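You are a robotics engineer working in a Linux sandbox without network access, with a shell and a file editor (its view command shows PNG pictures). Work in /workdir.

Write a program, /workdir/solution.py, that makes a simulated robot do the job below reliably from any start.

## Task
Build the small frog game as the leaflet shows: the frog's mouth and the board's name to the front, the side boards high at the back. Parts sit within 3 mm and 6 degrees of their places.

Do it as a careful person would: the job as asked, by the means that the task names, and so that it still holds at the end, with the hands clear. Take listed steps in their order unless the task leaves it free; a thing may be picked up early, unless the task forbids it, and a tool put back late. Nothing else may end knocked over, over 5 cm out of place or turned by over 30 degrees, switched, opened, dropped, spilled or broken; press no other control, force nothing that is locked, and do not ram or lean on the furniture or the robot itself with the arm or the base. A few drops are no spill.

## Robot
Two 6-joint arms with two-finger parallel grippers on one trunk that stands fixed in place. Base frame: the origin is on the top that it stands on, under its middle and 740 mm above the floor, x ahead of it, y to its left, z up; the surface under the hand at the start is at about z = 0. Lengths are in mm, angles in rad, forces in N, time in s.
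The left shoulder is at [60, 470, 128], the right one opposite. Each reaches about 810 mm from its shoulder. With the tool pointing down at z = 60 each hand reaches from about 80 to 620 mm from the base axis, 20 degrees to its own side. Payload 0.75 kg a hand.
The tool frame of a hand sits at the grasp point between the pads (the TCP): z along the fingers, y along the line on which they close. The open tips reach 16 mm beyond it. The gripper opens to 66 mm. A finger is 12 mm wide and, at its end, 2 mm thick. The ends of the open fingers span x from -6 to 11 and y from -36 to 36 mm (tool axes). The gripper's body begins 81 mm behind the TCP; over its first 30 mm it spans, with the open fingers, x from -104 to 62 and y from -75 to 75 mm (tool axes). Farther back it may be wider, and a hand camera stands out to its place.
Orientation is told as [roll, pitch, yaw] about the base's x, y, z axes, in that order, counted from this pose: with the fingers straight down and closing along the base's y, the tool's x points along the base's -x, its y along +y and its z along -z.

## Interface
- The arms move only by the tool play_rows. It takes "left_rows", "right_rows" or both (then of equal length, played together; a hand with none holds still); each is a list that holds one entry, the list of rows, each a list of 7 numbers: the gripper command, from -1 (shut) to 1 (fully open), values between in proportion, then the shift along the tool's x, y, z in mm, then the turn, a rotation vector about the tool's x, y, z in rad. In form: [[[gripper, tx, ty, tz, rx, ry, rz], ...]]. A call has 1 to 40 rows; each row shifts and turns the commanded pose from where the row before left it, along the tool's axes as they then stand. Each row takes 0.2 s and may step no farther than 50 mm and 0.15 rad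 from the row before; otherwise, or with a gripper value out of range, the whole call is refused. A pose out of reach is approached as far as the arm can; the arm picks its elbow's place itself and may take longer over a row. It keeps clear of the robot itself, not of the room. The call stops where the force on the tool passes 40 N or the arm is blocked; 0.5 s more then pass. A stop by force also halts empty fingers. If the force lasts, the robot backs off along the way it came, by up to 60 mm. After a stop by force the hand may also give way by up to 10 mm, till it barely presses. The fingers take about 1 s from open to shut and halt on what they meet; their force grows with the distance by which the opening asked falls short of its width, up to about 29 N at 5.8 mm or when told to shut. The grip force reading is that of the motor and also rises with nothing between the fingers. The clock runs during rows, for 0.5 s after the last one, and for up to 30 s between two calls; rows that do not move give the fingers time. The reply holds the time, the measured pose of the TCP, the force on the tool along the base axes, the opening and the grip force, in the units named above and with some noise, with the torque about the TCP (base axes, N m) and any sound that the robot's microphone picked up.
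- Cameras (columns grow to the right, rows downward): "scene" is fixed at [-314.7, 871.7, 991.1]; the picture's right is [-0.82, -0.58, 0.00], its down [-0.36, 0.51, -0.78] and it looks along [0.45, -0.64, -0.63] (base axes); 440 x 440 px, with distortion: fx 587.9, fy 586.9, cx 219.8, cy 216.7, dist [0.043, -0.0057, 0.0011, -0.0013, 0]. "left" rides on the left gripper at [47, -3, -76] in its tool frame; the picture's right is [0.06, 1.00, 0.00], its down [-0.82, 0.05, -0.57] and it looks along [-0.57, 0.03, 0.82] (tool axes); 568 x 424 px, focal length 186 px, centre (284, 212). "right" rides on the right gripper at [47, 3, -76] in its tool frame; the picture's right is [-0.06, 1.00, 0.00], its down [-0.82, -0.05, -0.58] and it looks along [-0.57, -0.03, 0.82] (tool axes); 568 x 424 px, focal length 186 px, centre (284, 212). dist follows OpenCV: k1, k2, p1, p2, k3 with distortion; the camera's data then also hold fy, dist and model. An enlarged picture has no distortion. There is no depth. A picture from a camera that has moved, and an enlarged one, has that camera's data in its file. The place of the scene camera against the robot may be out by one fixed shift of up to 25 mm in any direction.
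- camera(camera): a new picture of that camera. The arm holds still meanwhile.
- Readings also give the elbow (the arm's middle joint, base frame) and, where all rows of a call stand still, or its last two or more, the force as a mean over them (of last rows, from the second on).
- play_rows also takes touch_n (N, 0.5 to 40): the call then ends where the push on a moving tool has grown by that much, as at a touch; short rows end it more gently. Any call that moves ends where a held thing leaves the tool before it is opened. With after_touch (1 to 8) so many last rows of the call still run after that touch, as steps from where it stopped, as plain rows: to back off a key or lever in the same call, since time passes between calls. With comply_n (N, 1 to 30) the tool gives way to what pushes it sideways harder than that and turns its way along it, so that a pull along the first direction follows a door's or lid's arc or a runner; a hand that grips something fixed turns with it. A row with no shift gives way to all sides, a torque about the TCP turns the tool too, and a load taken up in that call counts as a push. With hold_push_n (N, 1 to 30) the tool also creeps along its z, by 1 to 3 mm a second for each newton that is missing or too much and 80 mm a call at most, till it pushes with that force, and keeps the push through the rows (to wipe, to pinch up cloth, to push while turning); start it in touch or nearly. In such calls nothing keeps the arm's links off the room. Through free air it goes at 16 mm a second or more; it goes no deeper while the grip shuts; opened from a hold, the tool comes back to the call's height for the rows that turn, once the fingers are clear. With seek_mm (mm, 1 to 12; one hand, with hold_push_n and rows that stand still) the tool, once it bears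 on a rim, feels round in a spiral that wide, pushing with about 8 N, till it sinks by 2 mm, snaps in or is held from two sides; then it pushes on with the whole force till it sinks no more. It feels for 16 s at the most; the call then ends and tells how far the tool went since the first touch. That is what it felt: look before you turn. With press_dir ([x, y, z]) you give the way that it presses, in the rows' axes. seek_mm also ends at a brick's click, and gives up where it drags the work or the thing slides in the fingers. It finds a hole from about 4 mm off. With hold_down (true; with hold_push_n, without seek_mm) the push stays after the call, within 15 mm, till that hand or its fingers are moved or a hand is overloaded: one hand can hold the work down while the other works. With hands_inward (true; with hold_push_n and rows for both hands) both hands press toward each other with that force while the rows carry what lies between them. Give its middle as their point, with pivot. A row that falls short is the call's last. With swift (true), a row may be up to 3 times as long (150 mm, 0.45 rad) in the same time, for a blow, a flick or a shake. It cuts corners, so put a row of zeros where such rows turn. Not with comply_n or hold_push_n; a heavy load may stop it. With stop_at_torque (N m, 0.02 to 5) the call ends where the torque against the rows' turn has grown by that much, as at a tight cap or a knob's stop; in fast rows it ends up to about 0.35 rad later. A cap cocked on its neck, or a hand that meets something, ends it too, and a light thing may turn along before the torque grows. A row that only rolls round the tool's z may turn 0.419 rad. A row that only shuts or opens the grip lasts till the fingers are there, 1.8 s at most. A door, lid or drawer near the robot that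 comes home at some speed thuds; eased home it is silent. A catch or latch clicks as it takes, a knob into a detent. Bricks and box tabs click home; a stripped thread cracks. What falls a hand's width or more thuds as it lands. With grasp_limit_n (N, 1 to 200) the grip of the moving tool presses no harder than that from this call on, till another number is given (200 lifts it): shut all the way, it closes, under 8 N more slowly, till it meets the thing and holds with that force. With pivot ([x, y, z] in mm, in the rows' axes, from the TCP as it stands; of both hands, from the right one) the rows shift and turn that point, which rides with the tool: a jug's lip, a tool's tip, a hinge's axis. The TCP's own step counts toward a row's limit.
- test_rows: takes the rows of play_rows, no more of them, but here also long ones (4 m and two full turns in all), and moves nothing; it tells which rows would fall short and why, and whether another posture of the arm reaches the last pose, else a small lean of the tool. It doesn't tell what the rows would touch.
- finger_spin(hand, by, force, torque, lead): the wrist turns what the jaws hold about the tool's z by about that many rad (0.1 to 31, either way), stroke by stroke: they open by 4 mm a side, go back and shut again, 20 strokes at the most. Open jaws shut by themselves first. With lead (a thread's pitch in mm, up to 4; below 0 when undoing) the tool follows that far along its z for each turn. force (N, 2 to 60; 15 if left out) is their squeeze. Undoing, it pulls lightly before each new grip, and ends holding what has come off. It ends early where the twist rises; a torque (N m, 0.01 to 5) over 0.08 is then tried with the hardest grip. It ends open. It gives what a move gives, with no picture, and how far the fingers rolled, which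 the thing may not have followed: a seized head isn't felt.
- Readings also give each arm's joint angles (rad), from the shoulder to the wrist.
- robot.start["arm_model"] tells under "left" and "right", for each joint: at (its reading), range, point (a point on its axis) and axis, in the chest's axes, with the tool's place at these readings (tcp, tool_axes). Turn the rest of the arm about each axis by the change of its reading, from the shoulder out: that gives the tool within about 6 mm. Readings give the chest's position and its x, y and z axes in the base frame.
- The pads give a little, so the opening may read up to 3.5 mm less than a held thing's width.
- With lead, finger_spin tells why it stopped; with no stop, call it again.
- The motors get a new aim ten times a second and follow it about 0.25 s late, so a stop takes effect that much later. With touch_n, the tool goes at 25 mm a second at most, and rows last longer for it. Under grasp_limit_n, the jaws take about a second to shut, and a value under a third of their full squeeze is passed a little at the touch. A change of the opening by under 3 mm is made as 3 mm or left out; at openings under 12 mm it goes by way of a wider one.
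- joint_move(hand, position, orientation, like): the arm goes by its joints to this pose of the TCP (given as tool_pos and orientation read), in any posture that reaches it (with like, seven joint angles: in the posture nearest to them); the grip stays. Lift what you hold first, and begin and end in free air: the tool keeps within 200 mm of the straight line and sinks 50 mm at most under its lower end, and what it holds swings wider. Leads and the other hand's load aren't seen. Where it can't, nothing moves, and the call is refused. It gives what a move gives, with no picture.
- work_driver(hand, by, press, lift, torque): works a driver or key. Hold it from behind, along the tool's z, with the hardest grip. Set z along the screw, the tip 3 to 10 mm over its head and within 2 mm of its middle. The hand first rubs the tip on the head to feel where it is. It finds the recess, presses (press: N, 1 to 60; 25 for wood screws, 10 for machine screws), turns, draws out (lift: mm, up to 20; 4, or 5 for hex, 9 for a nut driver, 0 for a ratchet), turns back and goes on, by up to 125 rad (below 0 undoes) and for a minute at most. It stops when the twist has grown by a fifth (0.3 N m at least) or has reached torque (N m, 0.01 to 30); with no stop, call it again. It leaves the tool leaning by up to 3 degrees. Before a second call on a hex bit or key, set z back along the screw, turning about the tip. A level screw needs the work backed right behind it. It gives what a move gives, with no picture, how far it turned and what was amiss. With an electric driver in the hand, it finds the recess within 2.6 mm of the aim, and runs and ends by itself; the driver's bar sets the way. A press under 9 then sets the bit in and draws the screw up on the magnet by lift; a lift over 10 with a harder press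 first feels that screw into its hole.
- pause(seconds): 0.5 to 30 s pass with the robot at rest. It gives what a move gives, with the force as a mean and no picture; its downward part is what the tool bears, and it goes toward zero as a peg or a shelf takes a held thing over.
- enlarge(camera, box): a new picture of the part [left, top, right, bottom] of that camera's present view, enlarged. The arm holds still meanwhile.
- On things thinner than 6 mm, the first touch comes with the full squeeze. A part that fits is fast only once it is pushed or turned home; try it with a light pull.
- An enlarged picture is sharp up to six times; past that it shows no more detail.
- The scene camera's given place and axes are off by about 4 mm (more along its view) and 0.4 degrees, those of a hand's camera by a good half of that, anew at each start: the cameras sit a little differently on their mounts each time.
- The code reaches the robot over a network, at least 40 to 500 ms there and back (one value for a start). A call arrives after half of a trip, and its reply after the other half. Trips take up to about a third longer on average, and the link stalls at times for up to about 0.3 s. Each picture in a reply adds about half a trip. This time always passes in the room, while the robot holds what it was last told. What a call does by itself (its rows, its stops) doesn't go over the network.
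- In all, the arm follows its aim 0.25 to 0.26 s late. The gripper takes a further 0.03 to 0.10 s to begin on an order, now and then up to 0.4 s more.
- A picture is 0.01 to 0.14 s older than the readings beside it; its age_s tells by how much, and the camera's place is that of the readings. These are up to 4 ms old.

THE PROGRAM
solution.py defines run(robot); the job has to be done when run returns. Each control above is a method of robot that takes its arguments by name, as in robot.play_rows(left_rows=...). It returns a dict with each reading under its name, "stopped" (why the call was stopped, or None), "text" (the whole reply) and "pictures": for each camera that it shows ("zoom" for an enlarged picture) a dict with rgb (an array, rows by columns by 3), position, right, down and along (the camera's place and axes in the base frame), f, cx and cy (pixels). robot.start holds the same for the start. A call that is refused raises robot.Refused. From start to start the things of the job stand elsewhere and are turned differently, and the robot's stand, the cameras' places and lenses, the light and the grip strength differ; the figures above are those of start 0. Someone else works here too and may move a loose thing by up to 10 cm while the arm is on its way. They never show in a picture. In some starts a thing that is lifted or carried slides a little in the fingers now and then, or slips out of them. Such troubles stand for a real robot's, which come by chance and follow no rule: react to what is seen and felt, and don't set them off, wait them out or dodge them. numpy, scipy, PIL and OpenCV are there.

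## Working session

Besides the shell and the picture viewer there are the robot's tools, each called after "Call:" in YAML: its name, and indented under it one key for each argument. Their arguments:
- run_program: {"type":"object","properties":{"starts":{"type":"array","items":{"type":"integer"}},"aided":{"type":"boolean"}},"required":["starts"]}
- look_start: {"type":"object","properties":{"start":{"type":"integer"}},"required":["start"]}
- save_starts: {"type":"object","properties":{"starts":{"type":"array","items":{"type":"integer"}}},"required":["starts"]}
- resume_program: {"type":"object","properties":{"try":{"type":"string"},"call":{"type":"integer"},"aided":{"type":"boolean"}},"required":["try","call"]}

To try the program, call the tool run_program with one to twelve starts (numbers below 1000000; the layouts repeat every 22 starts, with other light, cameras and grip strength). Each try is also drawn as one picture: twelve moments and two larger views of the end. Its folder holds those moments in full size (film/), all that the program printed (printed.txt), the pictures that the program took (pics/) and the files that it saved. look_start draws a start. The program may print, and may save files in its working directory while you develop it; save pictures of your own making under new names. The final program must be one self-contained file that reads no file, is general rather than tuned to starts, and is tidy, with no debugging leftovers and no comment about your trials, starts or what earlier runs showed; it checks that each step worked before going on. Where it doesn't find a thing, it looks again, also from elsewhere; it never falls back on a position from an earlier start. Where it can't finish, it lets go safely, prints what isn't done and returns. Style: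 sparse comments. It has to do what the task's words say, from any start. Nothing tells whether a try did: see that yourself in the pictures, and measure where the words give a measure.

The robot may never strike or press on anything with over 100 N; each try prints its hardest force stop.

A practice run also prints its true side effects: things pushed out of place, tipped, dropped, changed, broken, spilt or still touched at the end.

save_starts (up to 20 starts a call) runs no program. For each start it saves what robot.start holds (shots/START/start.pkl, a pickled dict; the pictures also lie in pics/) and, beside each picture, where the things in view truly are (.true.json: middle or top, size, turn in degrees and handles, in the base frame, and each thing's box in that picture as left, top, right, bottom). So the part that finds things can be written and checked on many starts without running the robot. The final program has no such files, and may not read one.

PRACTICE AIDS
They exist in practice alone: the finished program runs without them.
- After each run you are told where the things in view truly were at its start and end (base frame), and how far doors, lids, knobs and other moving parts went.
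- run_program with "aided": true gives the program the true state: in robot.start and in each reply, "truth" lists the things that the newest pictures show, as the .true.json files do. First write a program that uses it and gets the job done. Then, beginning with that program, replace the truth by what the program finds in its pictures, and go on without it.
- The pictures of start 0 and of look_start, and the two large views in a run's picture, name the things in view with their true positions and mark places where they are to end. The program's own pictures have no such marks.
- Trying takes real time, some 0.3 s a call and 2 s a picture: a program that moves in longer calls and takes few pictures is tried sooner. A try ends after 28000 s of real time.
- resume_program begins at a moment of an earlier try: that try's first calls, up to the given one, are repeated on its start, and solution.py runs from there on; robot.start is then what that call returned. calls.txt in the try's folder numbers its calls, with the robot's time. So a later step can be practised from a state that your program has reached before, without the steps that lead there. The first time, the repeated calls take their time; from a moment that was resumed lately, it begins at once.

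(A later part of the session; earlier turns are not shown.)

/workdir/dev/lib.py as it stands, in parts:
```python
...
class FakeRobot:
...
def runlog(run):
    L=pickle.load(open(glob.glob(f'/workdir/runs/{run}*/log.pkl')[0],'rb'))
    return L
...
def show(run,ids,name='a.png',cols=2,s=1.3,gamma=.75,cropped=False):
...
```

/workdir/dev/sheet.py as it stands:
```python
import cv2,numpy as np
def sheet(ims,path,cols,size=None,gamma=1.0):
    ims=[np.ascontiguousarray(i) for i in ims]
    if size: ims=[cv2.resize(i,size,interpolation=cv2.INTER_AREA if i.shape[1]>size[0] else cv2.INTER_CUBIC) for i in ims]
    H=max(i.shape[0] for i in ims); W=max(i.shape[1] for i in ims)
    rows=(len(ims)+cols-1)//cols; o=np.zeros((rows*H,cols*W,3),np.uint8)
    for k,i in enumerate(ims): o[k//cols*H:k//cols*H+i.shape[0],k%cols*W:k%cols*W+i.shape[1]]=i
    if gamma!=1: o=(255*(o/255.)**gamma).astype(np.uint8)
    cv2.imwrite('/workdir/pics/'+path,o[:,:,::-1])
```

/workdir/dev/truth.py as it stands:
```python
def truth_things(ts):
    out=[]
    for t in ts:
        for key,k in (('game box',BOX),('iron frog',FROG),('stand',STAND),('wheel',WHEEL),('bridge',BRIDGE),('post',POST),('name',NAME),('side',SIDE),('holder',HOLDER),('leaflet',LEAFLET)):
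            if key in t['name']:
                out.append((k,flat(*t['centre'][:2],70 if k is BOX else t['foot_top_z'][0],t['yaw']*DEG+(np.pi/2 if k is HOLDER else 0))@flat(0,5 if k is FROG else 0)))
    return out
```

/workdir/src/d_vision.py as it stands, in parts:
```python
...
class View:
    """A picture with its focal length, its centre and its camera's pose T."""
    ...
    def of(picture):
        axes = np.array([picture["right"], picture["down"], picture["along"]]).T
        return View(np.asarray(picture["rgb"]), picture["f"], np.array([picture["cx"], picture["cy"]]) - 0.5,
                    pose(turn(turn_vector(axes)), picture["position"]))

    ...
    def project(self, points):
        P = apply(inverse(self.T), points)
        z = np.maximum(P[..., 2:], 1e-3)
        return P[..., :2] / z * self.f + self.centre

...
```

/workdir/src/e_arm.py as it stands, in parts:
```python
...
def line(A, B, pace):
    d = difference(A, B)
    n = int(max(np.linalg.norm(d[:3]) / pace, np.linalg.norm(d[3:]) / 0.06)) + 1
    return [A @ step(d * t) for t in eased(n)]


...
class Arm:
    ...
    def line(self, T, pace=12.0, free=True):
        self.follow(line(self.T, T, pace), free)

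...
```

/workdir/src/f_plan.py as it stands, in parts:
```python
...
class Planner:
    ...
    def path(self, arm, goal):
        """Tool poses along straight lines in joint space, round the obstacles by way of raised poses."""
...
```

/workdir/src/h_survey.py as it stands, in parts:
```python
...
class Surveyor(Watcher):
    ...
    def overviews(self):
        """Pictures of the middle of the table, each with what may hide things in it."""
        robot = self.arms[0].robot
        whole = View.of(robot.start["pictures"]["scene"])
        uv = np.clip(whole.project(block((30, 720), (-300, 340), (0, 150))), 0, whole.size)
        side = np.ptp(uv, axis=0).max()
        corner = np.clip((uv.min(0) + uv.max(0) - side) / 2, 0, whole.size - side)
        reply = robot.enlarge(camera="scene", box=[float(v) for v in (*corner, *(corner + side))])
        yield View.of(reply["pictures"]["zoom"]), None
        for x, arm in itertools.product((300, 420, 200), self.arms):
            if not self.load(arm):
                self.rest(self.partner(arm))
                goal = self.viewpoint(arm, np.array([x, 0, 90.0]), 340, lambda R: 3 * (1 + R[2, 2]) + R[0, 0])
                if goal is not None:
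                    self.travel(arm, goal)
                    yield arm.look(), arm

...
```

```bash
cd /workdir && grep -n "SURVEY\|things" runs/017_start2/log.txt; sed -n '/PLAN paddle/,$p' runs/017_start2/log.txt | cut -c1-200 | head -40
```

```text
80:[78] SURVEY box [1.8 0.9 0. ] [0.  0.  0.5]
81:[78] SURVEY leaflet [-24.9  24.7   0. ] [ 0.   0.  -1.5]
82:[78] SURVEY leaflet [ 96.2 205.6   0. ] [  -0.    -0.  -178.5]
83:[78] things 15 t 164.6
[130] PLAN paddle wheel right from [ 172. -361.    0.] to [283.6  48.4  87.3] tilt 15 cost 4.2  t 267
[131]  travel right [ 167.9 -345.8   90.3] off [-1.5  0.6 -6.8] [-1.2  1.8 -0.1]
[132]   #51 sight_standing paddle wheel share 0.87 n 243 moved [-3.9 -1.7 -1.3] [ 0.3 -0.9  0. ] | vs truth [-3.9 -1.7 -1.3] [ 0.3 -0.9  0. ]
[136]   settle 2.6/2.0
[139]   settle 14.2/1.5
[140]  grip right 0 -> 0.0
[142]  grip right 52 -> 52.0
[143] TROUBLE the paddle wheel was missed
[145] PLAN paddle wheel right from [ 174.6 -364.3   -1.3] to [283.6  48.4  87.3] tilt 14 cost 4.4  t 295
[146] TROUBLE the right arm fell short
[148] PLAN paddle wheel right from [ 174.6 -364.3   -1.3] to [283.6  48.4  87.3] tilt 14 cost 4.4  t 298
[149] TROUBLE the right arm fell short
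[151] PLAN paddle wheel right from [ 174.6 -364.3   -1.3] to [283.6  48.4  87.3] tilt 14 cost 4.4  t 301
[152] TROUBLE the right arm fell short
[154] PLAN paddle wheel right from [ 174.6 -364.3   -1.3] to [283.6  48.4  87.3] tilt 14 cost 4.4  t 304
[155] TROUBLE the right arm fell short
[157] PLAN paddle wheel right from [ 174.6 -364.3   -1.3] to [283.6  48.4  87.3] tilt 14 cost 4.4  t 308
[158] TROUBLE the right arm fell short
[160] PLAN paddle wheel right from [ 174.6 -364.3   -1.3] to [283.6  48.4  87.3] tilt 14 cost 4.4  t 311
[161] TROUBLE the right arm fell short
[163] PLAN paddle wheel right from [ 174.6 -364.3   -1.3] to [283.6  48.4  87.3] tilt 14 cost 4.4  t 314
[164] TROUBLE the right arm fell short
[166] PLAN paddle wheel right from [ 174.6 -364.3   -1.3] to [283.6  48.4  87.3] tilt 14 cost 4.4  t 317
[167] TROUBLE the right arm fell short
[169] PLAN paddle wheel right from [ 174.6 -364.3   -1.3] to [283.6  48.4  87.3] tilt 14 cost 4.4  t 320
[170] TROUBLE the right arm fell short
[172] PLAN paddle wheel right from [ 174.6 -364.3   -1.3] to [283.6  48.4  87.3] tilt 14 cost 4.4  t 324
[173] TROUBLE the right arm fell short
[175] PLAN bridge left from [142. -66.   0.] to [288.9 140.4  70. ] tilt 0 cost 0.8  t 327
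[176] TROUBLE the right arm fell short
[178] PLAN bridge left from [142. -66.   0.] to [288.9 140.4  70. ] tilt 0 cost 0.8  t 335
[179] TROUBLE the right arm fell short
[181] PLAN bridge left from [142. -66.   0.] to [288.9 140.4  70. ] tilt 0 cost 0.8  t 339
[182] TROUBLE the right arm fell short
[184] PLAN bridge left from [142. -66.   0.] to [288.9 140.4  70. ] tilt 0 cost 0.8  t 343
[185] TROUBLE the right arm fell short
[187] PLAN bridge left from [142. -66.   0.] to [288.9 140.4  70. ] tilt 0 cost 0.8  t 347
[188] TROUBLE the right arm fell short
[190] PLAN bridge left from [142. -66.   0.] to [288.9 140.4  70. ] tilt 0 cost 0.8  t 351
[191] TROUBLE the right arm fell short
```

```bash
cd /workdir && ls runs/017_start2 runs/017_start2/film; sed -n '130,148p' runs/017_start2/calls.txt | cut -c1-260; tail -3 runs/017_start2/log.txt | cut -c1-250; python - <<'P'
import sys; sys.path.insert(0,'dev')
from lib import *
import glob
a=sorted(glob.glob('runs/017_start1/film/*'));b=sorted(glob.glob('runs/017_start2/film/*')); print(a[-3:], b)
P
```

```text
runs/017_start2:
calls.txt
film
film.png
log.pkl
log.txt
pics
printed.txt
solution.py
states.pkl

runs/017_start2/film:
00_0s.png
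01_38s.png
02_67s.png
03_103s.png
04_139s.png
05_180s.png
06_227s.png
07_293s.png
08_363s.png
09_513s.png
10_646s.png
11_758s.png
130 267.6 s enlarge
131 276.4 s play_rows
132 276.5 s enlarge
133 278.3 s play_rows
134 279.2 s play_rows
135 280.2 s play_rows
136 281.4 s play_rows
137 282.2 s play_rows
138 284.3 s play_rows
139 286.5 s play_rows
140 287.9 s play_rows
141 288.9 s play_rows
142 290.2 s play_rows
143 292.6 s play_rows
144 293.6 s play_rows
145 294.6 s play_rows
146 296.2 s play_rows
147 297.1 s play_rows
148 298.1 s play_rows
 [  5.4   7.2   5.6   2.1   2.2   3.9]]
[402] right [  18.   -1.    2.  -49.  -12.    3.  122. 2111.  453.   -3.    0.    0. -952.   54. -313.    0.    2.    1.    0.    0.    0.    0.    0.    0.    0.] [[-35.4  75.5   1.1 -18.2 -77.6  11.8]
 [  4.6  13.2   8.5   2.1   2.2   4.2]]
['runs/017_start1/film/09_116s.png', 'runs/017_start1/film/10_136s.png', 'runs/017_start1/film/11_145s.png'] ['runs/017_start2/film/00_0s.png', 'runs/017_start2/film/01_38s.png', 'runs/017_start2/film/02_67s.png', 'runs/017_start2/film/03_103s.png', 'runs/017_start2/film/04_139s.png', 'runs/017_start2/film/05_180s.png', 'runs/017_start2/film/06_227s.png', 'runs/017_start2/film/07_293s.png', 'runs/017_start2/film/08_363s.png', 'runs/017_start2/film/09_513s.png', 'runs/017_start2/film/10_646s.png', 'runs/017_start2/film/11_758s.png']
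```

View /workdir/runs/017_start1/film.png

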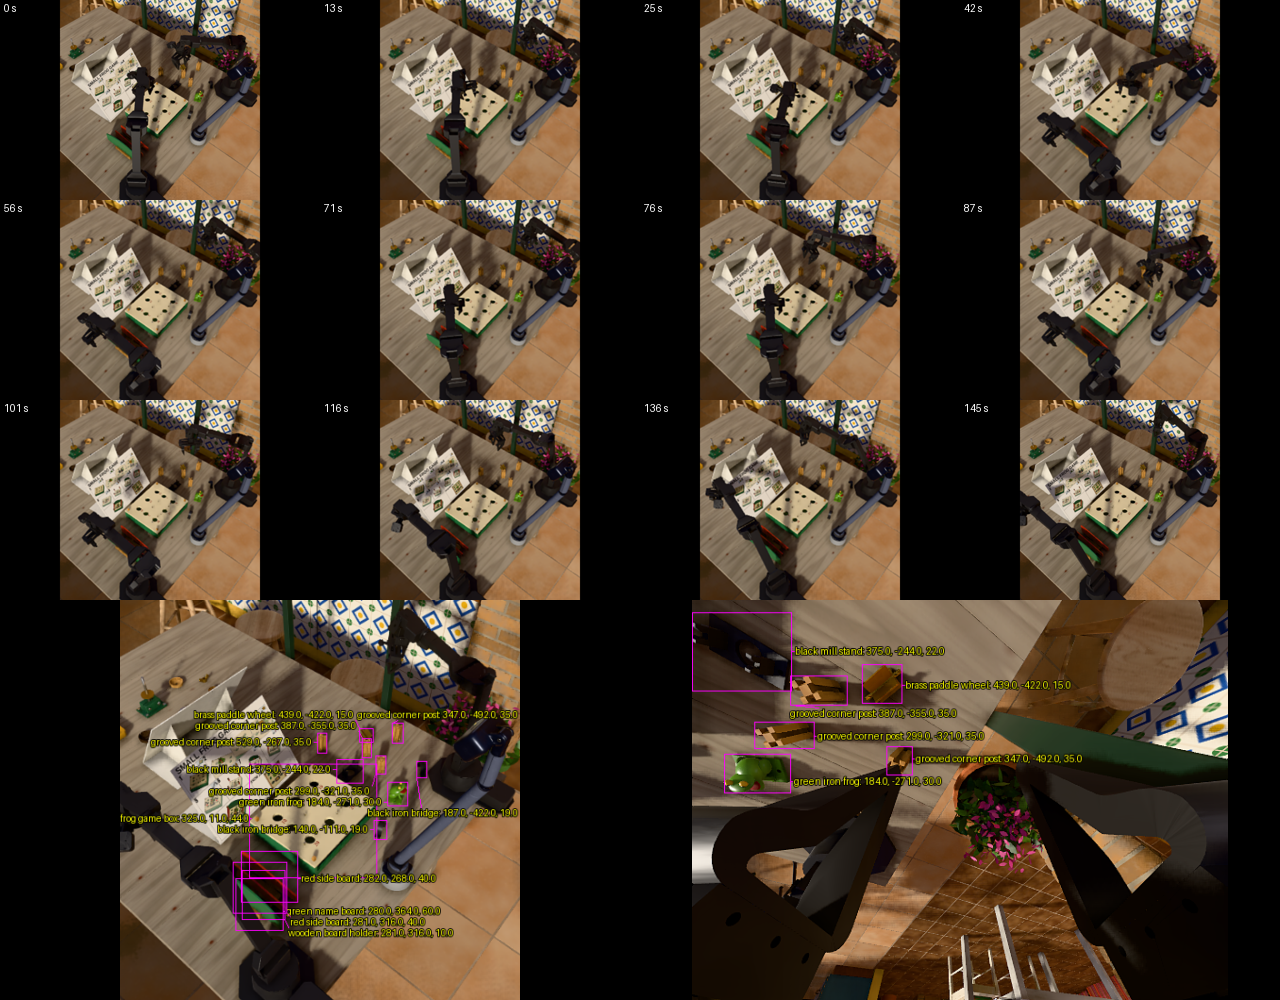

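```bash
cd /workdir && python - <<'P'
import sys; sys.path.insert(0,'dev')
from lib import *
# top-down rectification of scene pictures at z=0, region x -200..900, y -900..-300
ims=[]
X,Y=np.meshgrid(np.arange(900,-200,-4.),np.arange(-300,-1000,-4.),indexing='ij')
G=np.dstack([X,Y,0*X])
for s in range(18):
    R=FakeRobot(s); v=View.of(R.start['pictures']['scene'])
    uv=v.project(G).astype(np.float32); im=cv2.remap(v.rgb,uv[...,0],uv[...,1],cv2.INTER_LINEAR)
    im=(255*(im/255.)**.7).astype(np.uint8)
    for y in (-500,-600,-700): cv2.line(im,((-300-y)//4,0),((-300-y)//4,275),(0,255,255),1)
    for x in (200,400,600): cv2.line(im,(0,(900-x)//4),(175,(900-x)//4),(0,255,255),1)
    cv2.putText(im,str(s),(3,14),0,.5,(255,255,255),2); ims.append(im)
sheet(ims,'a.png',9)
P
```

```text
(no output)
```

View /workdir/pics/a.png

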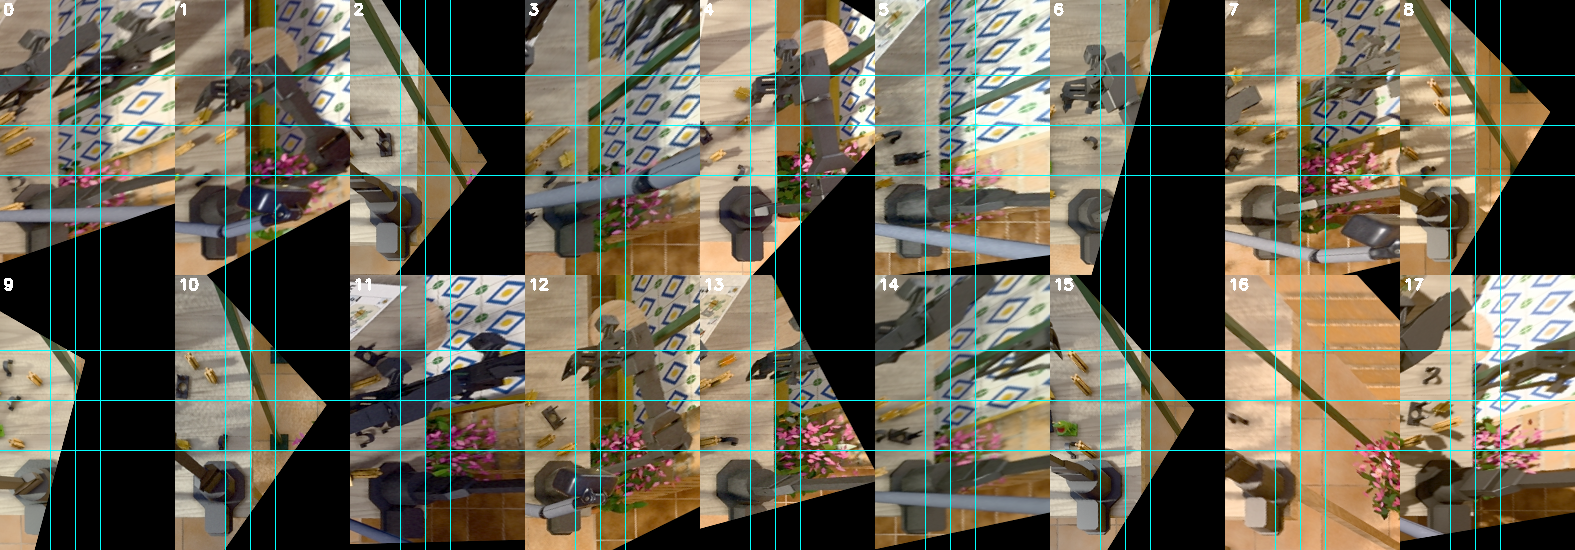

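```bash
cd /workdir && sed -n '/things/,$p' runs/017_start4/log.txt | grep -v "settle\|sight_box box share 0.[89]" | cut -c1-175 | sed 's/  */ /g' | awk '!/fell short/ || c++<2' | head -230
```

```text
[71] things 15 t 151.6
[71] PLAN frog right from [ 245.5 -250.1 0. ] to [277.6 11.4 70. ] tilt 0 cost 2.9 t 152
[72] travel left [290. 469.9 270. ] off [5.8 2.4 6. ] [-0.2 -0.9 -0.6]
[73] travel right [ 237.8 -246.5 99. ] off [-0.7 -1.4 -3.6] [-0.5 -0.2 -0.2]
[74] #34 sight_standing frog share 0.86 n 380 moved [ 7.4 -5.1 -0. ] [ 0.3 0. -1.7] | vs truth [ 7.4 -5.1 -0. ] [ 0.3 0. -1.7]
[74] PLAN frog right from [ 237.8 -254.7 -0. ] to [277.6 11.4 70. ] tilt 0 cost 2.9 t 164
[75] travel right [ 229.8 -250.7 99. ] off [-0.4 1.3 -1. ] [-0.1 0. 0.2]
[76] #35 sight_standing frog share 0.85 n 388 moved [-0. -0. 0.2] [-0. -0.1 -0. ] | vs truth [ 7.4 -5.1 0.2] [ 0.2 -0.1 -1.8]
[79] grip right 0 -> 33.3
[81] travel right [277.2 19.5 140.1] off [ 2. -1.3 6.4] [ 0.4 -0.8 -0.4]
[83] #37 sight_held frog share 0.71 n 238 moved [-0.7 -0.1 -0.1] [-2.3 0.1 -0.1] | vs truth [1.2 3.3 1.2] [-1.5 -0.4 -0.8]
[86] #39 sight_held frog share 0.68 n 241 moved [ 0. 0.1 -0.2] [ 0.3 0. -0. ] | vs truth [0.8 3.9 1.1] [-0.4 0.3 -0.8]
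[90] lower 4.5 at [-0.8 -2.5 11. ] [-1.2 0.3 0. ] F [2.6 3.9 8.9] w 33.0
[91] circle 4.5 at [-1.1 -0.7 4.5] [-0.2 0.1 0. ] F [ 3.4 5. -1.7] w 33.0
[92] lower -4 at [-1.5 -1. -0.3] [-0.7 0.3 -0.1] F [3. 4.9 5.7] w 33.0
[94] grip right 50 -> 49.8
[97] #41 check frog share 0.79 n 350 moved [ 0.4 -0.2 -0.5] [0.2 0. 0.5] | vs truth [ 1.2 4.3 -0.5] [ 0.2 0. -0.6]
[97] PLAN mill stand right from [ 378. -301. 0.] to [273.9 88.3 70. ] tilt 15 cost 3.3 t 200
[98] travel right [ 365.7 -333.5 102. ] off [-1.6 -0.5 -3.6] [-0.5 -0.6 0.6]
[99] #42 sight_standing mill stand share 0.87 n 355 moved [ 9.6 1.6 -0.2] [-0.7 -0.2 -1. ] | vs truth [ 9.6 1.6 -0.2] [-0.7 -0.2 -1. ]
[106] grip right 0 -> 5.6
[108] travel right [246. 84.7 145.7] off [ 0.2 -1.9 2. ] [ 0.3 -0.2 -0.1]
[110] #44 sight_held mill stand share 0.93 n 170 moved [-0.6 0.5 -0.3] [ 0.5 -0.4 -0. ] | vs truth [-0.2 5.9 0. ] [ 0.6 -0.6 -0.8]
[114] #46 sight_held mill stand share 0.91 n 170 moved [ 0.1 -0.1 0.3] [-0.1 -0. 0. ] | vs truth [-0.9 5.4 0.4] [ 0.5 -0.2 -1.2]
[117] lower 4.5 at [ 0.1 -2.1 11.6] [-0.9 0.2 -0.1] F [0.1 2.1 7. ] w 5.6
[118] circle 4.5 at [-1.5 -0.1 6.8] [-0.6 0.2 0. ] F [ 2.5 5. -1.1] w 5.6
[119] lower -4 at [-1.6 -1. 2.7] [-0.7 0.5 0.1] F [-0.7 -0.7 0.7] w 5.6
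[121] grip right 18 -> 17.8
[124] #48 check mill stand share 0.88 n 340 moved [ 0.2 -0.1 -0.4] [-0.5 -0.3 0.4] | vs truth [-0.2 5.8 -0.4] [-0.5 -0.3 -0.7]
[124] PLAN paddle wheel right from [ 531. -455. 0.] to [273.9 88.2 87.3] tilt 40 cost 7.8 t 245
[125] TROUBLE the right arm fell short
[127] PLAN paddle wheel right from [ 531. -455. 0.] to [273.9 88.2 87.3] tilt 40 cost 7.8 t 254
[128] TROUBLE the right arm fell short
[130] PLAN paddle wheel right from [ 531. -455. 0.] to [273.9 88.2 87.3] tilt 40 cost 7.8 t 258
[133] PLAN paddle wheel right from [ 531. -455. 0.] to [273.9 88.2 87.3] tilt 40 cost 7.8 t 261
[136] PLAN paddle wheel right from [ 531. -455. 0.] to [273.9 88.2 87.3] tilt 40 cost 7.8 t 265
[139] PLAN paddle wheel right from [ 531. -455. 0.] to [273.9 88.2 87.3] tilt 40 cost 7.8 t 268
[142] PLAN paddle wheel right from [ 531. -455. 0.] to [273.9 88.2 87.3] tilt 40 cost 7.8 t 272
[145] PLAN paddle wheel right from [ 531. -455. 0.] to [273.9 88.2 87.3] tilt 40 cost 7.8 t 276
[148] PLAN paddle wheel right from [ 531. -455. 0.] to [273.9 88.2 87.3] tilt 40 cost 7.8 t 279
[151] PLAN paddle wheel right from [ 531. -455. 0.] to [273.9 88.2 87.3] tilt 40 cost 7.8 t 283
[154] PLAN paddle wheel right from [ 531. -455. 0.] to [273.9 88.2 87.3] tilt 40 cost 7.8 t 287
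[157] PLAN bridge right from [ 275. -163. 0.] to [163.6 -5.1 70. ] tilt 15 cost 10.9 stop t 290
[158] travel right [ 293.5 -172. 101. ] off [ 1.9 -1.3 -4.3] [-0.8 -0.4 -0.1]
[159] #49 sight_standing bridge share 0.96 n 145 moved [-1.4 -6.3 -0.3] [ 0.2 0.1 -1.1] | vs truth [-1.4 -6.3 -0.3] [ 0.2 0.1 -1.1]
[163] grip right 0 -> 15.5
[165] travel right [165.4 -8.3 135. ] off [ 2.6 -2.3 1.8] [ 0.3 -0.1 -0.5]
[167] #51 sight_held bridge share 0.99 n 74 moved [ 1.5 -0.1 0.5] [ 0.5 -0.1 0.3] | vs truth [ 2.3 -2.8 0.4] [ 0.7 0.1 -1.2]
[170] #53 sight_held bridge share 1.00 n 74 moved [ 0. -0.1 -0.5] [ 0.1 0.8 -0.1] | vs truth [ 1.8 -2.7 -0.7] [ 0.2 1. -1.3]
[172] lower -4 at [-0.7 1. -0.5] [ 0.2 0.4 -0.2] F [ 0.5 -0.1 8.7] w 15.5
[174] grip right 30 -> 30.4
[175] PLAN bridge left from [163.3 -4.9 70. ] to [365.9 87.9 70. ] tilt 0 cost 0.0 t 320
[176] travel right [ 290. -470.1 270. ] off [ 0.3 -0.2 -3.9] [-0.3 -1.3 0. ]
[177] travel left [164.6 -7.1 174. ] off [ 5.8 -3. 1.9] [-0.2 0.7 0.7]
[179] #55 sight_standing bridge share 0.93 n 118 moved [-1.4 -0.4 0.1] [-0. 0.2 -0.2] | vs truth [ 1.8 -3.4 0.1] [-0. 0.2 -1.2]
[184] grip left 0 -> 14.5
[186] travel left [364.1 87.8 144.8] off [ 2.3 1.7 -6.8] [-0.6 0.4 -0.1]
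[188] #57 sight_held bridge share 0.93 n 74 moved [-1.6 -1.7 0.6] [-1. -1.9 0.1] | vs truth [0.1 7.4 0.8] [-0.4 -1.4 -0.9]
[191] #59 sight_held bridge share 0.95 n 75 moved [ 0.1 -0.2 0.1] [-0.3 0.1 -0.4] | vs truth [-0.1 7. 1.5] [-0.9 -0.3 -1.5]
[193] lower 4.5 at [-1.5 0.9 12. ] [0.8 0.6 0.1] F [ 0.5 -1.1 7.9] w 14.2
[194] circle 4.5 at [ 0.8 -1.3 8.4] [0.1 0.4 0. ] F [-0.5 3. 1.4] w 14.2
[195] circle 4.5 at [ 0.8 -1. 7.1] [ 0.3 -0. -0.2] F [-1.5 2.3 -1. ] w 14.2
[196] circle 4.5 at [ 1. -1. 5.7] [-0.3 -0. -0.2] F [ 0. -0.3 -0.2] w 14.2
[197] lower -4 at [ 0.5 -1.1 1.6] [-0. 0.2 -0.1] F [-0.7 -0.7 6.8] w 14.2
[199] grip left 30 -> 30.4
[202] #61 check bridge share 0.81 n 114 moved [-0.3 -0.2 0.5] [-0.2 -0.1 0.7] | vs truth [-0.4 6.9 0.5] [-0.2 -0.1 -1.4]
[202] PLAN bridge right from [ 215. -444. 0.] to [181.5 78.2 70. ] tilt 28 cost 3.6 t 377
[203] travel left [290. 469.9 270. ] off [-4.3 0.7 -8.2] [-0. -1.2 0.4]
[204] travel right [ 247.7 -456.6 94.6] off [2.4 0.5 1.1] [ 0.4 -0.1 -0.1]
[205] #62 sight_standing bridge share 0.79 n 139 moved [-8.3 -7.2 -0.7] [ 0.1 0.5 -0.6] | vs truth [-8.3 -7.2 -0.7] [ 0.1 0.5 -0.6]
[205] PLAN bridge right from [ 204.6 -447.7 -0.7] to [181.5 78.2 70. ] tilt 28 cost 3.6 t 387
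[206] travel right [ 237.9 -461.1 93.6] off [ 1.5 0. -0.6] [-0. -0.1 -0.1]
[207] #63 sight_standing bridge share 0.91 n 128 moved [0.1 0.2 0.3] [ 0.3 -0. -0.4] | vs truth [-8.2 -7. -0.4] [ 0.4 0.4 -1. ]
[211] grip right 0 -> 16.8
[214] travel right [178.9 78.1 145.5] off [-6.5 -1.1 16. ] [-1.3 -0.7 -1.2]
[216] #65 sight_held bridge share 0.94 n 83 moved [-2.4 0.3 -0.7] [-0. 4.7 0. ] | vs truth [-1.3 4.4 2. ] [ 1.7 4.1 -1.4]
[220] #67 sight_held bridge share 0.88 n 83 moved [0. 0.3 0. ] [-0. -0.1 0. ] | vs truth [ 0.5 3.9 -0.1] [-0.1 0.1 -0.8]
[222] lower 4.5 at [-2. -2.4 10.5] [-0.7 0.6 0.1] F [-0.9 3.1 7.7] w 16.8
[223] circle 4.5 at [-1. 1.5 8.8] [-0.5 0. -0.4] F [1.6 6.8 0.5] w 16.8
[224] circle 4.5 at [0.7 1.4 4.2] [-0.1 -0.1 -0. ] F [-0.5 6.9 -0.5] w 16.8
[225] lower -4 at [-1.9 0.6 -0.5] [-0.4 0.5 -0.1] F [-0.3 5.1 6.2] w 16.8
[227] grip right 30 -> 29.7
[230] #69 check bridge share 0.79 n 128 moved [ 0.6 0.1 -0.4] [ 0. -0.7 -0.3] | vs truth [ 0.4 4.1 -0.4] [ 0. -0.7 -1.3]
[230] PLAN post right from [ 278. -348. 0.] to [139.8 -6.7 70. ] tilt 0 cost 10.1 stop t 435
[232] travel right [ 279.6 -349.9 124. ] off [-2.3 -0.7 -6.2] [-0.9 -0.4 0.2]
[233] #70 sight_standing post share 0.91 n 182 moved [ -1.3 -10.4 0.1] [-0. 0.2 -0.8] | vs truth [ -1.3 -10.4 0.1] [-0. 0.2 -0.8]
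[233] PLAN post right from [ 404. -451. 0.] to [139.8 -6.7 70. ] tilt 0 cost 10.1 stop t 453
[234] travel right [ 402.1 -449.4 124. ] off [-3.3 -0.3 6.8] [-0.5 -0.6 0.3]
[235] #71 sight_standing post share 0.96 n 174 moved [ 3.3 13.4 -0.8] [-0. -0.3 -1. ] | vs truth [ 3.3 13.4 -0.8] [-0. -0.3 -1. ]
[235] PLAN post right from [ 428. -170. 0.] to [139.8 -6.7 70. ] tilt 0 cost 10.1 stop t 468
[236] travel right [ 425.5 -169.8 124. ] off [-0.2 3.2 1.9] [-0.1 -0.1 -0.2]
[237] #72 sight_standing post share 0.93 n 181 moved [ 4.7 8.8 -0. ] [-0. -0.2 -0.7] | vs truth [ 4.7 8.8 -0. ] [-0. -0.2 -0.7]
[237] PLAN post right from [ 366. -203. 0.] to [139.8 -6.7 70. ] tilt 0 cost 10.1 stop t 478
[238] travel right [ 363.6 -202.4 124. ] off [ 3.5 -2. -2.3] [ 0.5 0.2 -0.1]
[239] #73 sight_standing post share 0.89 n 186 moved [-8.7 4.4 0.2] [ 0.2 0.1 -0.8] | vs truth [-8.7 4.4 0.2] [ 0.2 0.1 -0.8]
[242] grip right 0 -> 25.1
[244] travel right [139.8 -3.6 155.3] off [-0.4 1.9 1.7] [ 0.3 0.3 -0.1]
[246] #75 sight_held post share 0.96 n 202 moved [-0.5 -1.5 -6.6] [ 0.4 -0. 0.1] | vs truth [-1.6 -3.3 0.5] [ 0.2 -0.4 -0.8]
[249] #77 sight_held post share 0.95 n 201 moved [-0. -0.1 -0.1] [-0. 0. -0.] | vs truth [-1.9 -3.3 0. ] [ 0.5 0.2 -1.5]
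[253] lower -4 at [-0.1 0.8 -0.1] [ 0.5 -0. 0.1] F [ 1.4 0.9 11.5] w 25.1
[255] grip right 38 -> 38.3
[256] PLAN post left from [140. -6.6 70. ] to [413.2 148.3 70. ] tilt 0 cost 0.1 t 515
[257] travel right [ 290. -470.1 270. ] off [ 1.5 1. -3.4] [ 0. -1.1 -0.4]
[258] travel left [137.5 -6.6 194. ] off [-6. -5.3 0.3] [ 0.4 0.1 -0.5]
[260] #79 sight_standing post share 0.91 n 178 moved [-0.7 1. 0.3] [ 0. -0. 0.1] | vs truth [-2.1 -3.7 0.3] [ 0. -0. -0.9]
[265] grip left 0 -> 25.1
[268] travel left [413.1 150.7 170.7] off [-0.9 -5. -4.9] [ 0.7 0.4 -0.1]
[270] #81 sight_held post share 0.97 n 195 moved [-2.3 2.1 0.4] [1.2 0.1 0. ] | vs truth [9. 1.2 0.9] [ 1.9 -0.4 -0.8]
[273] #83 sight_held post share 0.96 n 195 moved [-0. -0. -0.2] [-0. -0. -0.] | vs truth [ 8.2 -0.1 0.8] [ 0.2 -0.2 -1.3]
[277] lower 11 at [-1.7 0.6 11.2] [ 0.2 0.1 -0. ] F [ 2. -0.9 0.5] w 24.8
[278] lower -4 at [-1.6 -0.4 0.7] [ 0.2 -0.3 0.1] F [ 1.7 -0.3 5.5] w 24.8
[280] grip left 38 -> 38.0
[283] #85 check post share 0.92 n 174 moved [ 0.6 -0.4 0.7] [0.1 0. 0.2] | vs truth [8.1 0.9 0.7] [ 0.1 0. -0.8]
[283] PLAN post right from [ 392.7 -458.9 -0.8] to [126.9 133.1 70. ] tilt 28 cost 6.2 t 571
[284] travel left [290. 469.9 270. ] off [-1.6 0.3 -2.8] [ 0. -0.7 0.1]
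[285] travel right [ 370.4 -438.8 116.4] off [ 2.1 -1.7 1.1] [ 0.4 1. -0.6]
[286] #86 sight_standing post share 0.95 n 202 moved [ 0.1 0.5 -0.3] [0. 0.2 0.1] | vs truth [ 3.4 13.8 -1.1] [ 0. -0.1 -1. ]
[290] grip right 0 -> 25.1
[292] travel right [126.9 134.3 172.5] off [ 3.8 -4.7 6. ] [1.1 1.1 0.8]
[294] #88 sight_held post share 0.87 n 205 moved [-1. -0.5 0.6] [0.3 0.1 0.1] | vs truth [3.9 0.6 0.4] [ 1. -1. -1.]
[298] #90 sight_held post share 0.93 n 205 moved [-0.2 0.1 0.3] [-0. -0. -0.1] | vs truth [ 3.4 -0.1 0.4] [-0.2 -0.7 -0.9]
[301] lower 11 at [-0.4 0.4 15.5] [ 0.2 0.5 -0. ] F [ 0.5 -0.1 5. ] w 25.1
[302] circle 11 at [-0.3 0. 16. ] [-0.2 0.5 -0.2] F [ 0. 5.8 -0.3] w 25.1
[303] circle 11 at [ 1.3 0.1 13. ] [-0.3 0. -0.2] F [-0.8 -4.7 -2.4] w 25.1
[304] lower -4 at [ 0.5 -0.1 -0.5] [-0.1 0.5 0. ] F [ 0.2 -0.2 6.2] w 25.1
[306] grip right 38 -> 38.0
[309] #92 check post share 0.98 n 235 moved [-0.5 -0.5 0.2] [0. 0.1 0.1] | vs truth [3.4 0.3 0.2] [ 0. 0.1 -0.8]
[309] PLAN post right from [ 422.6 -178.5 -0. ] to [425.3 -87.2 70. ] tilt 15 cost 0.7 t 624
[310] travel right [ 402.6 -176.8 121. ] off [-0.1 0.5 -2.3] [ 0.8 -0.3 -0. ]
[311] #93 sight_standing post share 0.90 n 131 moved [ 0.2 -0.2 0.1] [-0.1 0. -0. ] | vs truth [4.9 8.6 0.1] [-0.1 -0.2 -0.8]
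[314] grip right 0 -> 25.1
[316] travel right [422.4 -87.4 170. ] off [-0.8 -1. 3. ] [-0.1 0. 0.5]
[318] #95 sight_held post share 0.94 n 140 moved [-2.5 0.2 0.3] [-0.3 -0. -0. ] | vs truth [4.5 8.1 0. ] [-0.2 0.2 -1.4]
[322] #97 sight_held post share 0.92 n 142 moved [-0. 0.1 0.1] [0. 0. 0.] | vs truth [ 4.3 8.5 -0.4] [ 0.3 0.2 -0.7]
[324] lower 11 at [-1.2 1.4 10.7] [0.1 0. 0.4] F [0.3 1. 2. ] w 25.1
[325] lower -4 at [-1.8 1.2 -0.6] [-0.1 0.2 0.1] F [ 0.4 -0.4 7.1] w 25.1
[327] grip right 38 -> 38.0
[330] #99 check post share 0.88 n 126 moved [ 0.2 -0.1 -0.2] [-0.6 0.2 0.2] | vs truth [ 3.7 7.9 -0.2] [-0.6 0.2 -0.8]
[330] PLAN post right from [ 269.2 -353.7 0.1] to [ 139.5 -102.4 70. ] tilt 0 cost 0.0 t 654
[332] travel right [ 271. -355.8 124.1] off [-0.2 0.8 -6.5] [-1.4 -0.5 0.2]
[333] #100 sight_standing post share 0.89 n 181 moved [-0.3 -0.2 -0.1] [-0. 0. 0.1] | vs truth [ -1.6 -10.6 -0.1] [-0.1 0.2 -0.8]
[337] grip right 0 -> 25.1
[340] travel right [ 136.5 -102.6 171.9] off [-1. -2. 7.5] [-1. -0.3 0.3]
[342] #102 sight_held post share 0.93 n 230 moved [0.5 0.6 0.8] [0.1 0. 0.1] | vs truth [4.6 3.5 0.7] [ 1. -0.1 -1.1]
[345] #104 sight_held post share 0.90 n 230 moved [0. 0. 0.] [ 0. -0. -0.] | vs truth [ 4.4 2.7 -0.3] [-0.4 0.2 -0.8]
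[347] lower 11 at [-1.3 0.9 11.2] [-0.1 0.2 -0.1] F [1.5 0.7 2.9] w 25.1
[348] lower -4 at [-1.8 0.7 -0.2] [-0.3 0.3 -0. ] F [ 0.8 -3.2 13.3] w 25.1
[350] grip right 38 -> 38.3
[353] #106 check post share 0.92 n 175 moved [ 0.7 -0.4 0.2] [-0.1 -0.1 -0.1] | vs truth [4.4 2.5 0.2] [-0.1 -0.1 -1.1]
[353] PLAN name board left from [392. 355. 6.] to [320. 0. 200.] tilt 28 cost 17.6 handover t 697
[354] travel right [ 290. -470.1 270. ] off [-2.3 0. -5.5] [ 0.1 -0.6 -0.6]
[355] travel left [302.1 359.7 156.6] off [-4.7 -2. -3.4] [-1. 0.2 0.1]
[356] #107 sight_standing name board share 1.00 n 74 moved [ 3.8 -7.7 -0. ] [ 0. 0. -1.] | vs truth [ 3.8 -7.7 -0. ] [ 0. 0. -1.]
[356] PLAN name board left from [395.3 347.1 6. ] to [320. 0. 200.] tilt 28 cost 17.6 handover t 714
[357] travel left [305.5 353.3 156.6] off [-3.4 -1. 2.4] [ 0.2 -0.8 0.3]
[358] #108 sight_standing name board share 0.95 n 87 moved [0.1 0.3 0.1] [-0. -0. 0.] | vs truth [ 3.8 -7.4 0.1] [ 0. -0. -1.]
[364] grip left 0 -> 5.3
[367] travel left [320. 58.6 286.3] off [-4.2 -4.2 10.1] [ 0.5 -1.8 -2.3]
[368] travel right [197.7 -79.2 331.6] off [10. -0.2 5.8] [-0.1 1.3 -1.3]
[370] #109 sight_held name board share 0.59 n 243 moved [-12. 1.4 10. ] [0.7 4.4 0. ] | vs truth [ 4.3 -2.7 47.6] [ 0.1 6.2 -0.7]
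[371] travel right [329.6 -67.8 345.2] off [-0.3 4.9 1.9] [-0.5 -1.3 1.1]
[376] grip right 0 -> 0.0
[378] grip right 30 -> 30.0
[379] TROUBLE the name board was missed
[381] PLAN name board left from [326.6 13.5 199.2] to [200. -60. 200.] tilt 26 cost 14.6 handover t 769
[382] travel left [224.4 -17.2 273.9] off [ 0.8 0.6 -0.2] [ 0.2 -0.5 -0.6]
[383] travel right [ 274.4 -190.7 345.4] off [-1.9 1.8 -0.6] [0.8 0.5 0.4]
[385] #110 sight_held name board share 0.49 n 292 moved [-11.9 4.7 -28.9] [1.3 3.3 0. ] | vs truth [-6.6 3. 14.4] [ 1.2 3.8 -1.5]
[385] TROUBLE the board isn't seen in the hand
[387] PLAN name board left from [201.1 -61.7 204.8] to [200. -60. 200.] tilt 32 cost 14.6 handover t 785
[388] travel left [224.4 -17.2 273.9] off [ 1.8 -1.7 1.2] [ 0.3 -0.2 -0.3]
[389] travel right [ 275.6 -193.4 345. ] off [ 4.3 -1.1 0.9] [-0.1 0. 0.3]
[391] #111 sight_held name board share 0.48 n 290 moved [-10.9 3.2 -31.2] [0.9 3.5 0.2] | vs truth [-3.4 1.9 13.6] [ 1.1 3.7 -1.4]
[391] TROUBLE the board isn't seen in the hand
[393] PLAN name board left from [201.6 -63.1 199.8] to [200. -60. 200.] tilt 32 cost 14.6 handover t 790
[394] travel left [224.4 -17.2 273.9] off [-0.2 -0.9 3.4] [-0.1 -0.1 -0. ]
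[395] travel right [ 274.7 -192.4 342.2] off [-2.5 -1.2 -0.5] [ 0.2 0.1 -0.3]
[397] #112 sight_held name board share 0.34 n 290 moved [-17.2 5.1 -26. ] [1.8 4.7 0.1] | vs truth [-9.7 3.6 18. ] [ 1.7 4.8 -0.9]
[397] TROUBLE the board isn't seen in the hand
[399] PLAN name board left from [200.4 -60.8 197.7] to [200. -60. 200.] tilt 32 cost 14.6 handover t 796
[400] travel left [224.4 -17.2 273.9] off [ 1.2 0.1 -1.2] [-0.1 0. 0.1]
[401] travel right [ 274.4 -190.9 346.9] off [ 0.8 -1.2 1.1] [-0. -0. 0.]
[403] #113 sight_held name board share 0.47 n 293 moved [-12.2 4.7 -29.6] [1.5 3.5 0.2] | vs truth [-5.3 3.6 14. ] [ 1.6 3.4 -0.9]
[403] TROUBLE the board isn't seen in the hand
[405] PLAN name board left from [200.3 -59.9 203. ] to [200. -60. 200.] tilt 32 cost 14.6 handover t 802
[406] travel left [224.4 -17.2 273.9] off [ 1.6 -0.2 -1.2] [0.1 0.1 0.1]
[407] travel right [ 274.6 -191.4 347.2] off [-2.3 0.7 -0.5] [ 0. 0. -0.2]
[409] #114 sight_held name board share 0.34 n 275 moved [ -5.7 -0. -27.1] [ 0.4 10.7 0. ] | vs truth [ 1.5 -0.7 18.8] [ 0.6 10.6 -1. ]
[409] TROUBLE the board isn't seen in the hand
[411] PLAN name board left from [200. -60.9 200.7] to [200. -60. 200.] tilt 32 cost 14.6 handover t 808
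[412] travel left [224.4 -17.2 273.9] off [0.1 0. 0.6] [-0. -0. 0.1]
[413] travel right [ 274.5 -190.9 344.7] off [ 0.8 -0.5 0.7] [-0.1 -0.1 0.1]
[415] #115 sight_held name board share 0.47 n 294 moved [-11.8 3.7 -30.6] [1.1 3.5 0.1] | vs truth [-5. 2.8 13.9] [ 1.1 3.5 -0.9]
[415] TROUBLE the board isn't seen in the hand
[417] PLAN name board left from [199.8 -60.1 199.6] to [200. -60. 200.] tilt 32 cost 14.6 handover t 814
[418] travel left [224.4 -17.2 273.9] off [-0.2 -0.8 0.6] [0.2 0.1 0.2]
[419] travel right [ 275.4 -191.3 344.7] off [-0.1 1.2 -2.2] [ 0.1 -0. 0.1]
[421] #116 sight_held name board share 0.35 n 264 moved [ -6.2 0.5 -26.1] [-0.8 9.5 -0.4] | vs truth [ 1.5 -1.1 18.3] [-0.4 9.4 -1.5]
[421] TROUBLE the board isn't seen in the hand
[423] PLAN name board left from [201.3 -60.5 199.1] to [200. -60. 200.] tilt 32 cost 14.6 handover t 820
[424] travel left [224.4 -17.2 273.9] off [-0.5 -0.8 0.4] [0.2 0.1 0.1]
[425] travel right [ 275.7 -191. 344.7] off [ 2.2 -0.2 -1.2] [-0.2 -0.1 0.3]
[427] #117 sight_held name board share 0.49 n 292 moved [-10.2 2.5 -31.3] [0.6 3.6 0.1] | vs truth [-3.3 2. 13.1] [ 0.9 3.5 -0.9]
[427] TROUBLE the board isn't seen in the hand
[429] PLAN name board left from [200.9 -60.5 199.9] to [200. -60. 200.] tilt 32 cost 14.6 handover t 825
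[430] travel left [224.4 -17.2 273.9] off [-0.3 -0.2 0.1] [ 0.1 -0. -0.2]
[431] travel right [ 275.2 -190.7 344.9] off [-2.5 2.2 -1.6] [ 0.2 -0. -0.2]
[433] #118 sight_held name board share 0.49 n 293 moved [-14.2 4.7 -29.1] [1.6 3.5 0.1] | vs truth [-7.6 3.3 14.6] [ 1.6 3.5 -0.7]
[433] TROUBLE the board isn't seen in the hand
[435] PLAN side board left from [386. 259. 6.] to [418.9 30.7 70. ] tilt 15 cost 2.6 t 831
[436] travel right [ 290. -470.1 270. ] off [ 1. 2.5 -1.7] [-0.2 0.2 -2. ]
[438] travel left [347.5 261. 113.5] off [-1.7 -2.9 -6.4] [-1.1 0.5 1.1]
[439] #119 sight_standing side board share 0.32 n 28 moved [-0.1 3.8 -0. ] [-0. 0. 1.6] | vs truth [-1. 2.7 -0. ] [-0. 0. 1.6]
[440] travel left [281.9 255.1 257.1] off [4. 1.2 4. ] [ 0.6 -0. -0.6]
[441] #120 tile left [332.8 256. 331.1] 14
[441] FIND AGAIN [386. 259. 6.] [{'name': 'red side board', 'centre': [387.0, 260.0, 40.0], 'size': [218.0, 6.0, 68.0], 'yaw': -3.0, 'tilt': 0, 'foot_top_z': [6.0, 74.0]}]
[441] TROUBLE no way to bring the side board to its seat
[443] grip left 66.0 -> 66.0
[444] travel left [274.5 250.9 257.1] off [ 1.3 1.9 -2.6] [-0.2 0. -0.1]
[445] #121 tile left [322.6 251.7 337.6] 14
[445] FIND AGAIN [288.7 254.9 165.4] [{'name': 'green name board', 'centre': [229.0, -27.0, 121.0], 'size': [268.0, 6.0, 108.0], 'yaw': -115.0, 'tilt': 30, 'foot_top_z': [69.0
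[446] PLAN side board left from [387. 260. 6.] to [418.9 30.7 70. ] tilt 15 cost 2.6 t 864
[447] travel left [348.5 262. 113.5] off [-4.4 -1.7 -5.2] [-0.3 -0.3 0.3]
[448] #122 sight_standing side board share 0.62 n 59 moved [-10.3 -10.8 0.1] [ 0. 0.1 -0.1] | vs truth [-10.3 -10.8 0.1] [ 0. 0.1 -0.1]
[448] PLAN side board left from [376.2 249.7 6.1] to [418.9 30.7 70. ] tilt 15 cost 2.6 t 866
[449] travel left [337.8 251.7 113.7] off [-3.3 -1. 1.6] [-0. -0.3 0.5]
[450] #123 sight_standing side board share 1.00 n 77 moved [13.5 2.9 0.6] [-0. -0.1 -0.7] | vs truth [ 3.2 -8. 0.7] [ 0. 0. -0.7]
[450] PLAN side board left from [389.8 251.9 6.7] to [418.9 30.7 70. ] tilt 15 cost 2.6 t 868
[451] travel left [351.4 254.3 114.2] off [-1.8 -0.3 2.5] [ 0.3 -0.4 -0.2]
[452] #124 sight_standing side board share 1.00 n 83 moved [0.2 0.1 0.5] [-0. -0.1 -0. ] | vs truth [ 3.4 -7.9 1.2] [ 0. -0.1 -0.8]
```

```bash
cd /workdir && python - <<'P'
import sys; sys.path.insert(0,'dev')
from lib import *
show('017_start4',[109,110,119],cols=3,s=.95)
L=runlog('017_start4')
for i in (109,110): print([t for t in L[i]['truth'] if 'name' in t['name']], L[i]['guesses'][0][:3,3])
P
```

```text
[{'name': 'green name board', 'centre': [329.0, 18.0, 218.0], 'size': [268.0, 6.0, 108.0], 'yaw': -87.0, 'tilt': 6, 'foot_top_z': [150.0, 286.0]}] [325.46   1.83 187.25]
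[{'name': 'green name board', 'centre': [204.0, -56.0, 219.0], 'size': [268.0, 6.0, 108.0], 'yaw': -118.0, 'tilt': 4, 'foot_top_z': [157.0, 281.0]}] [199.73 -59.85 200.2 ]
```

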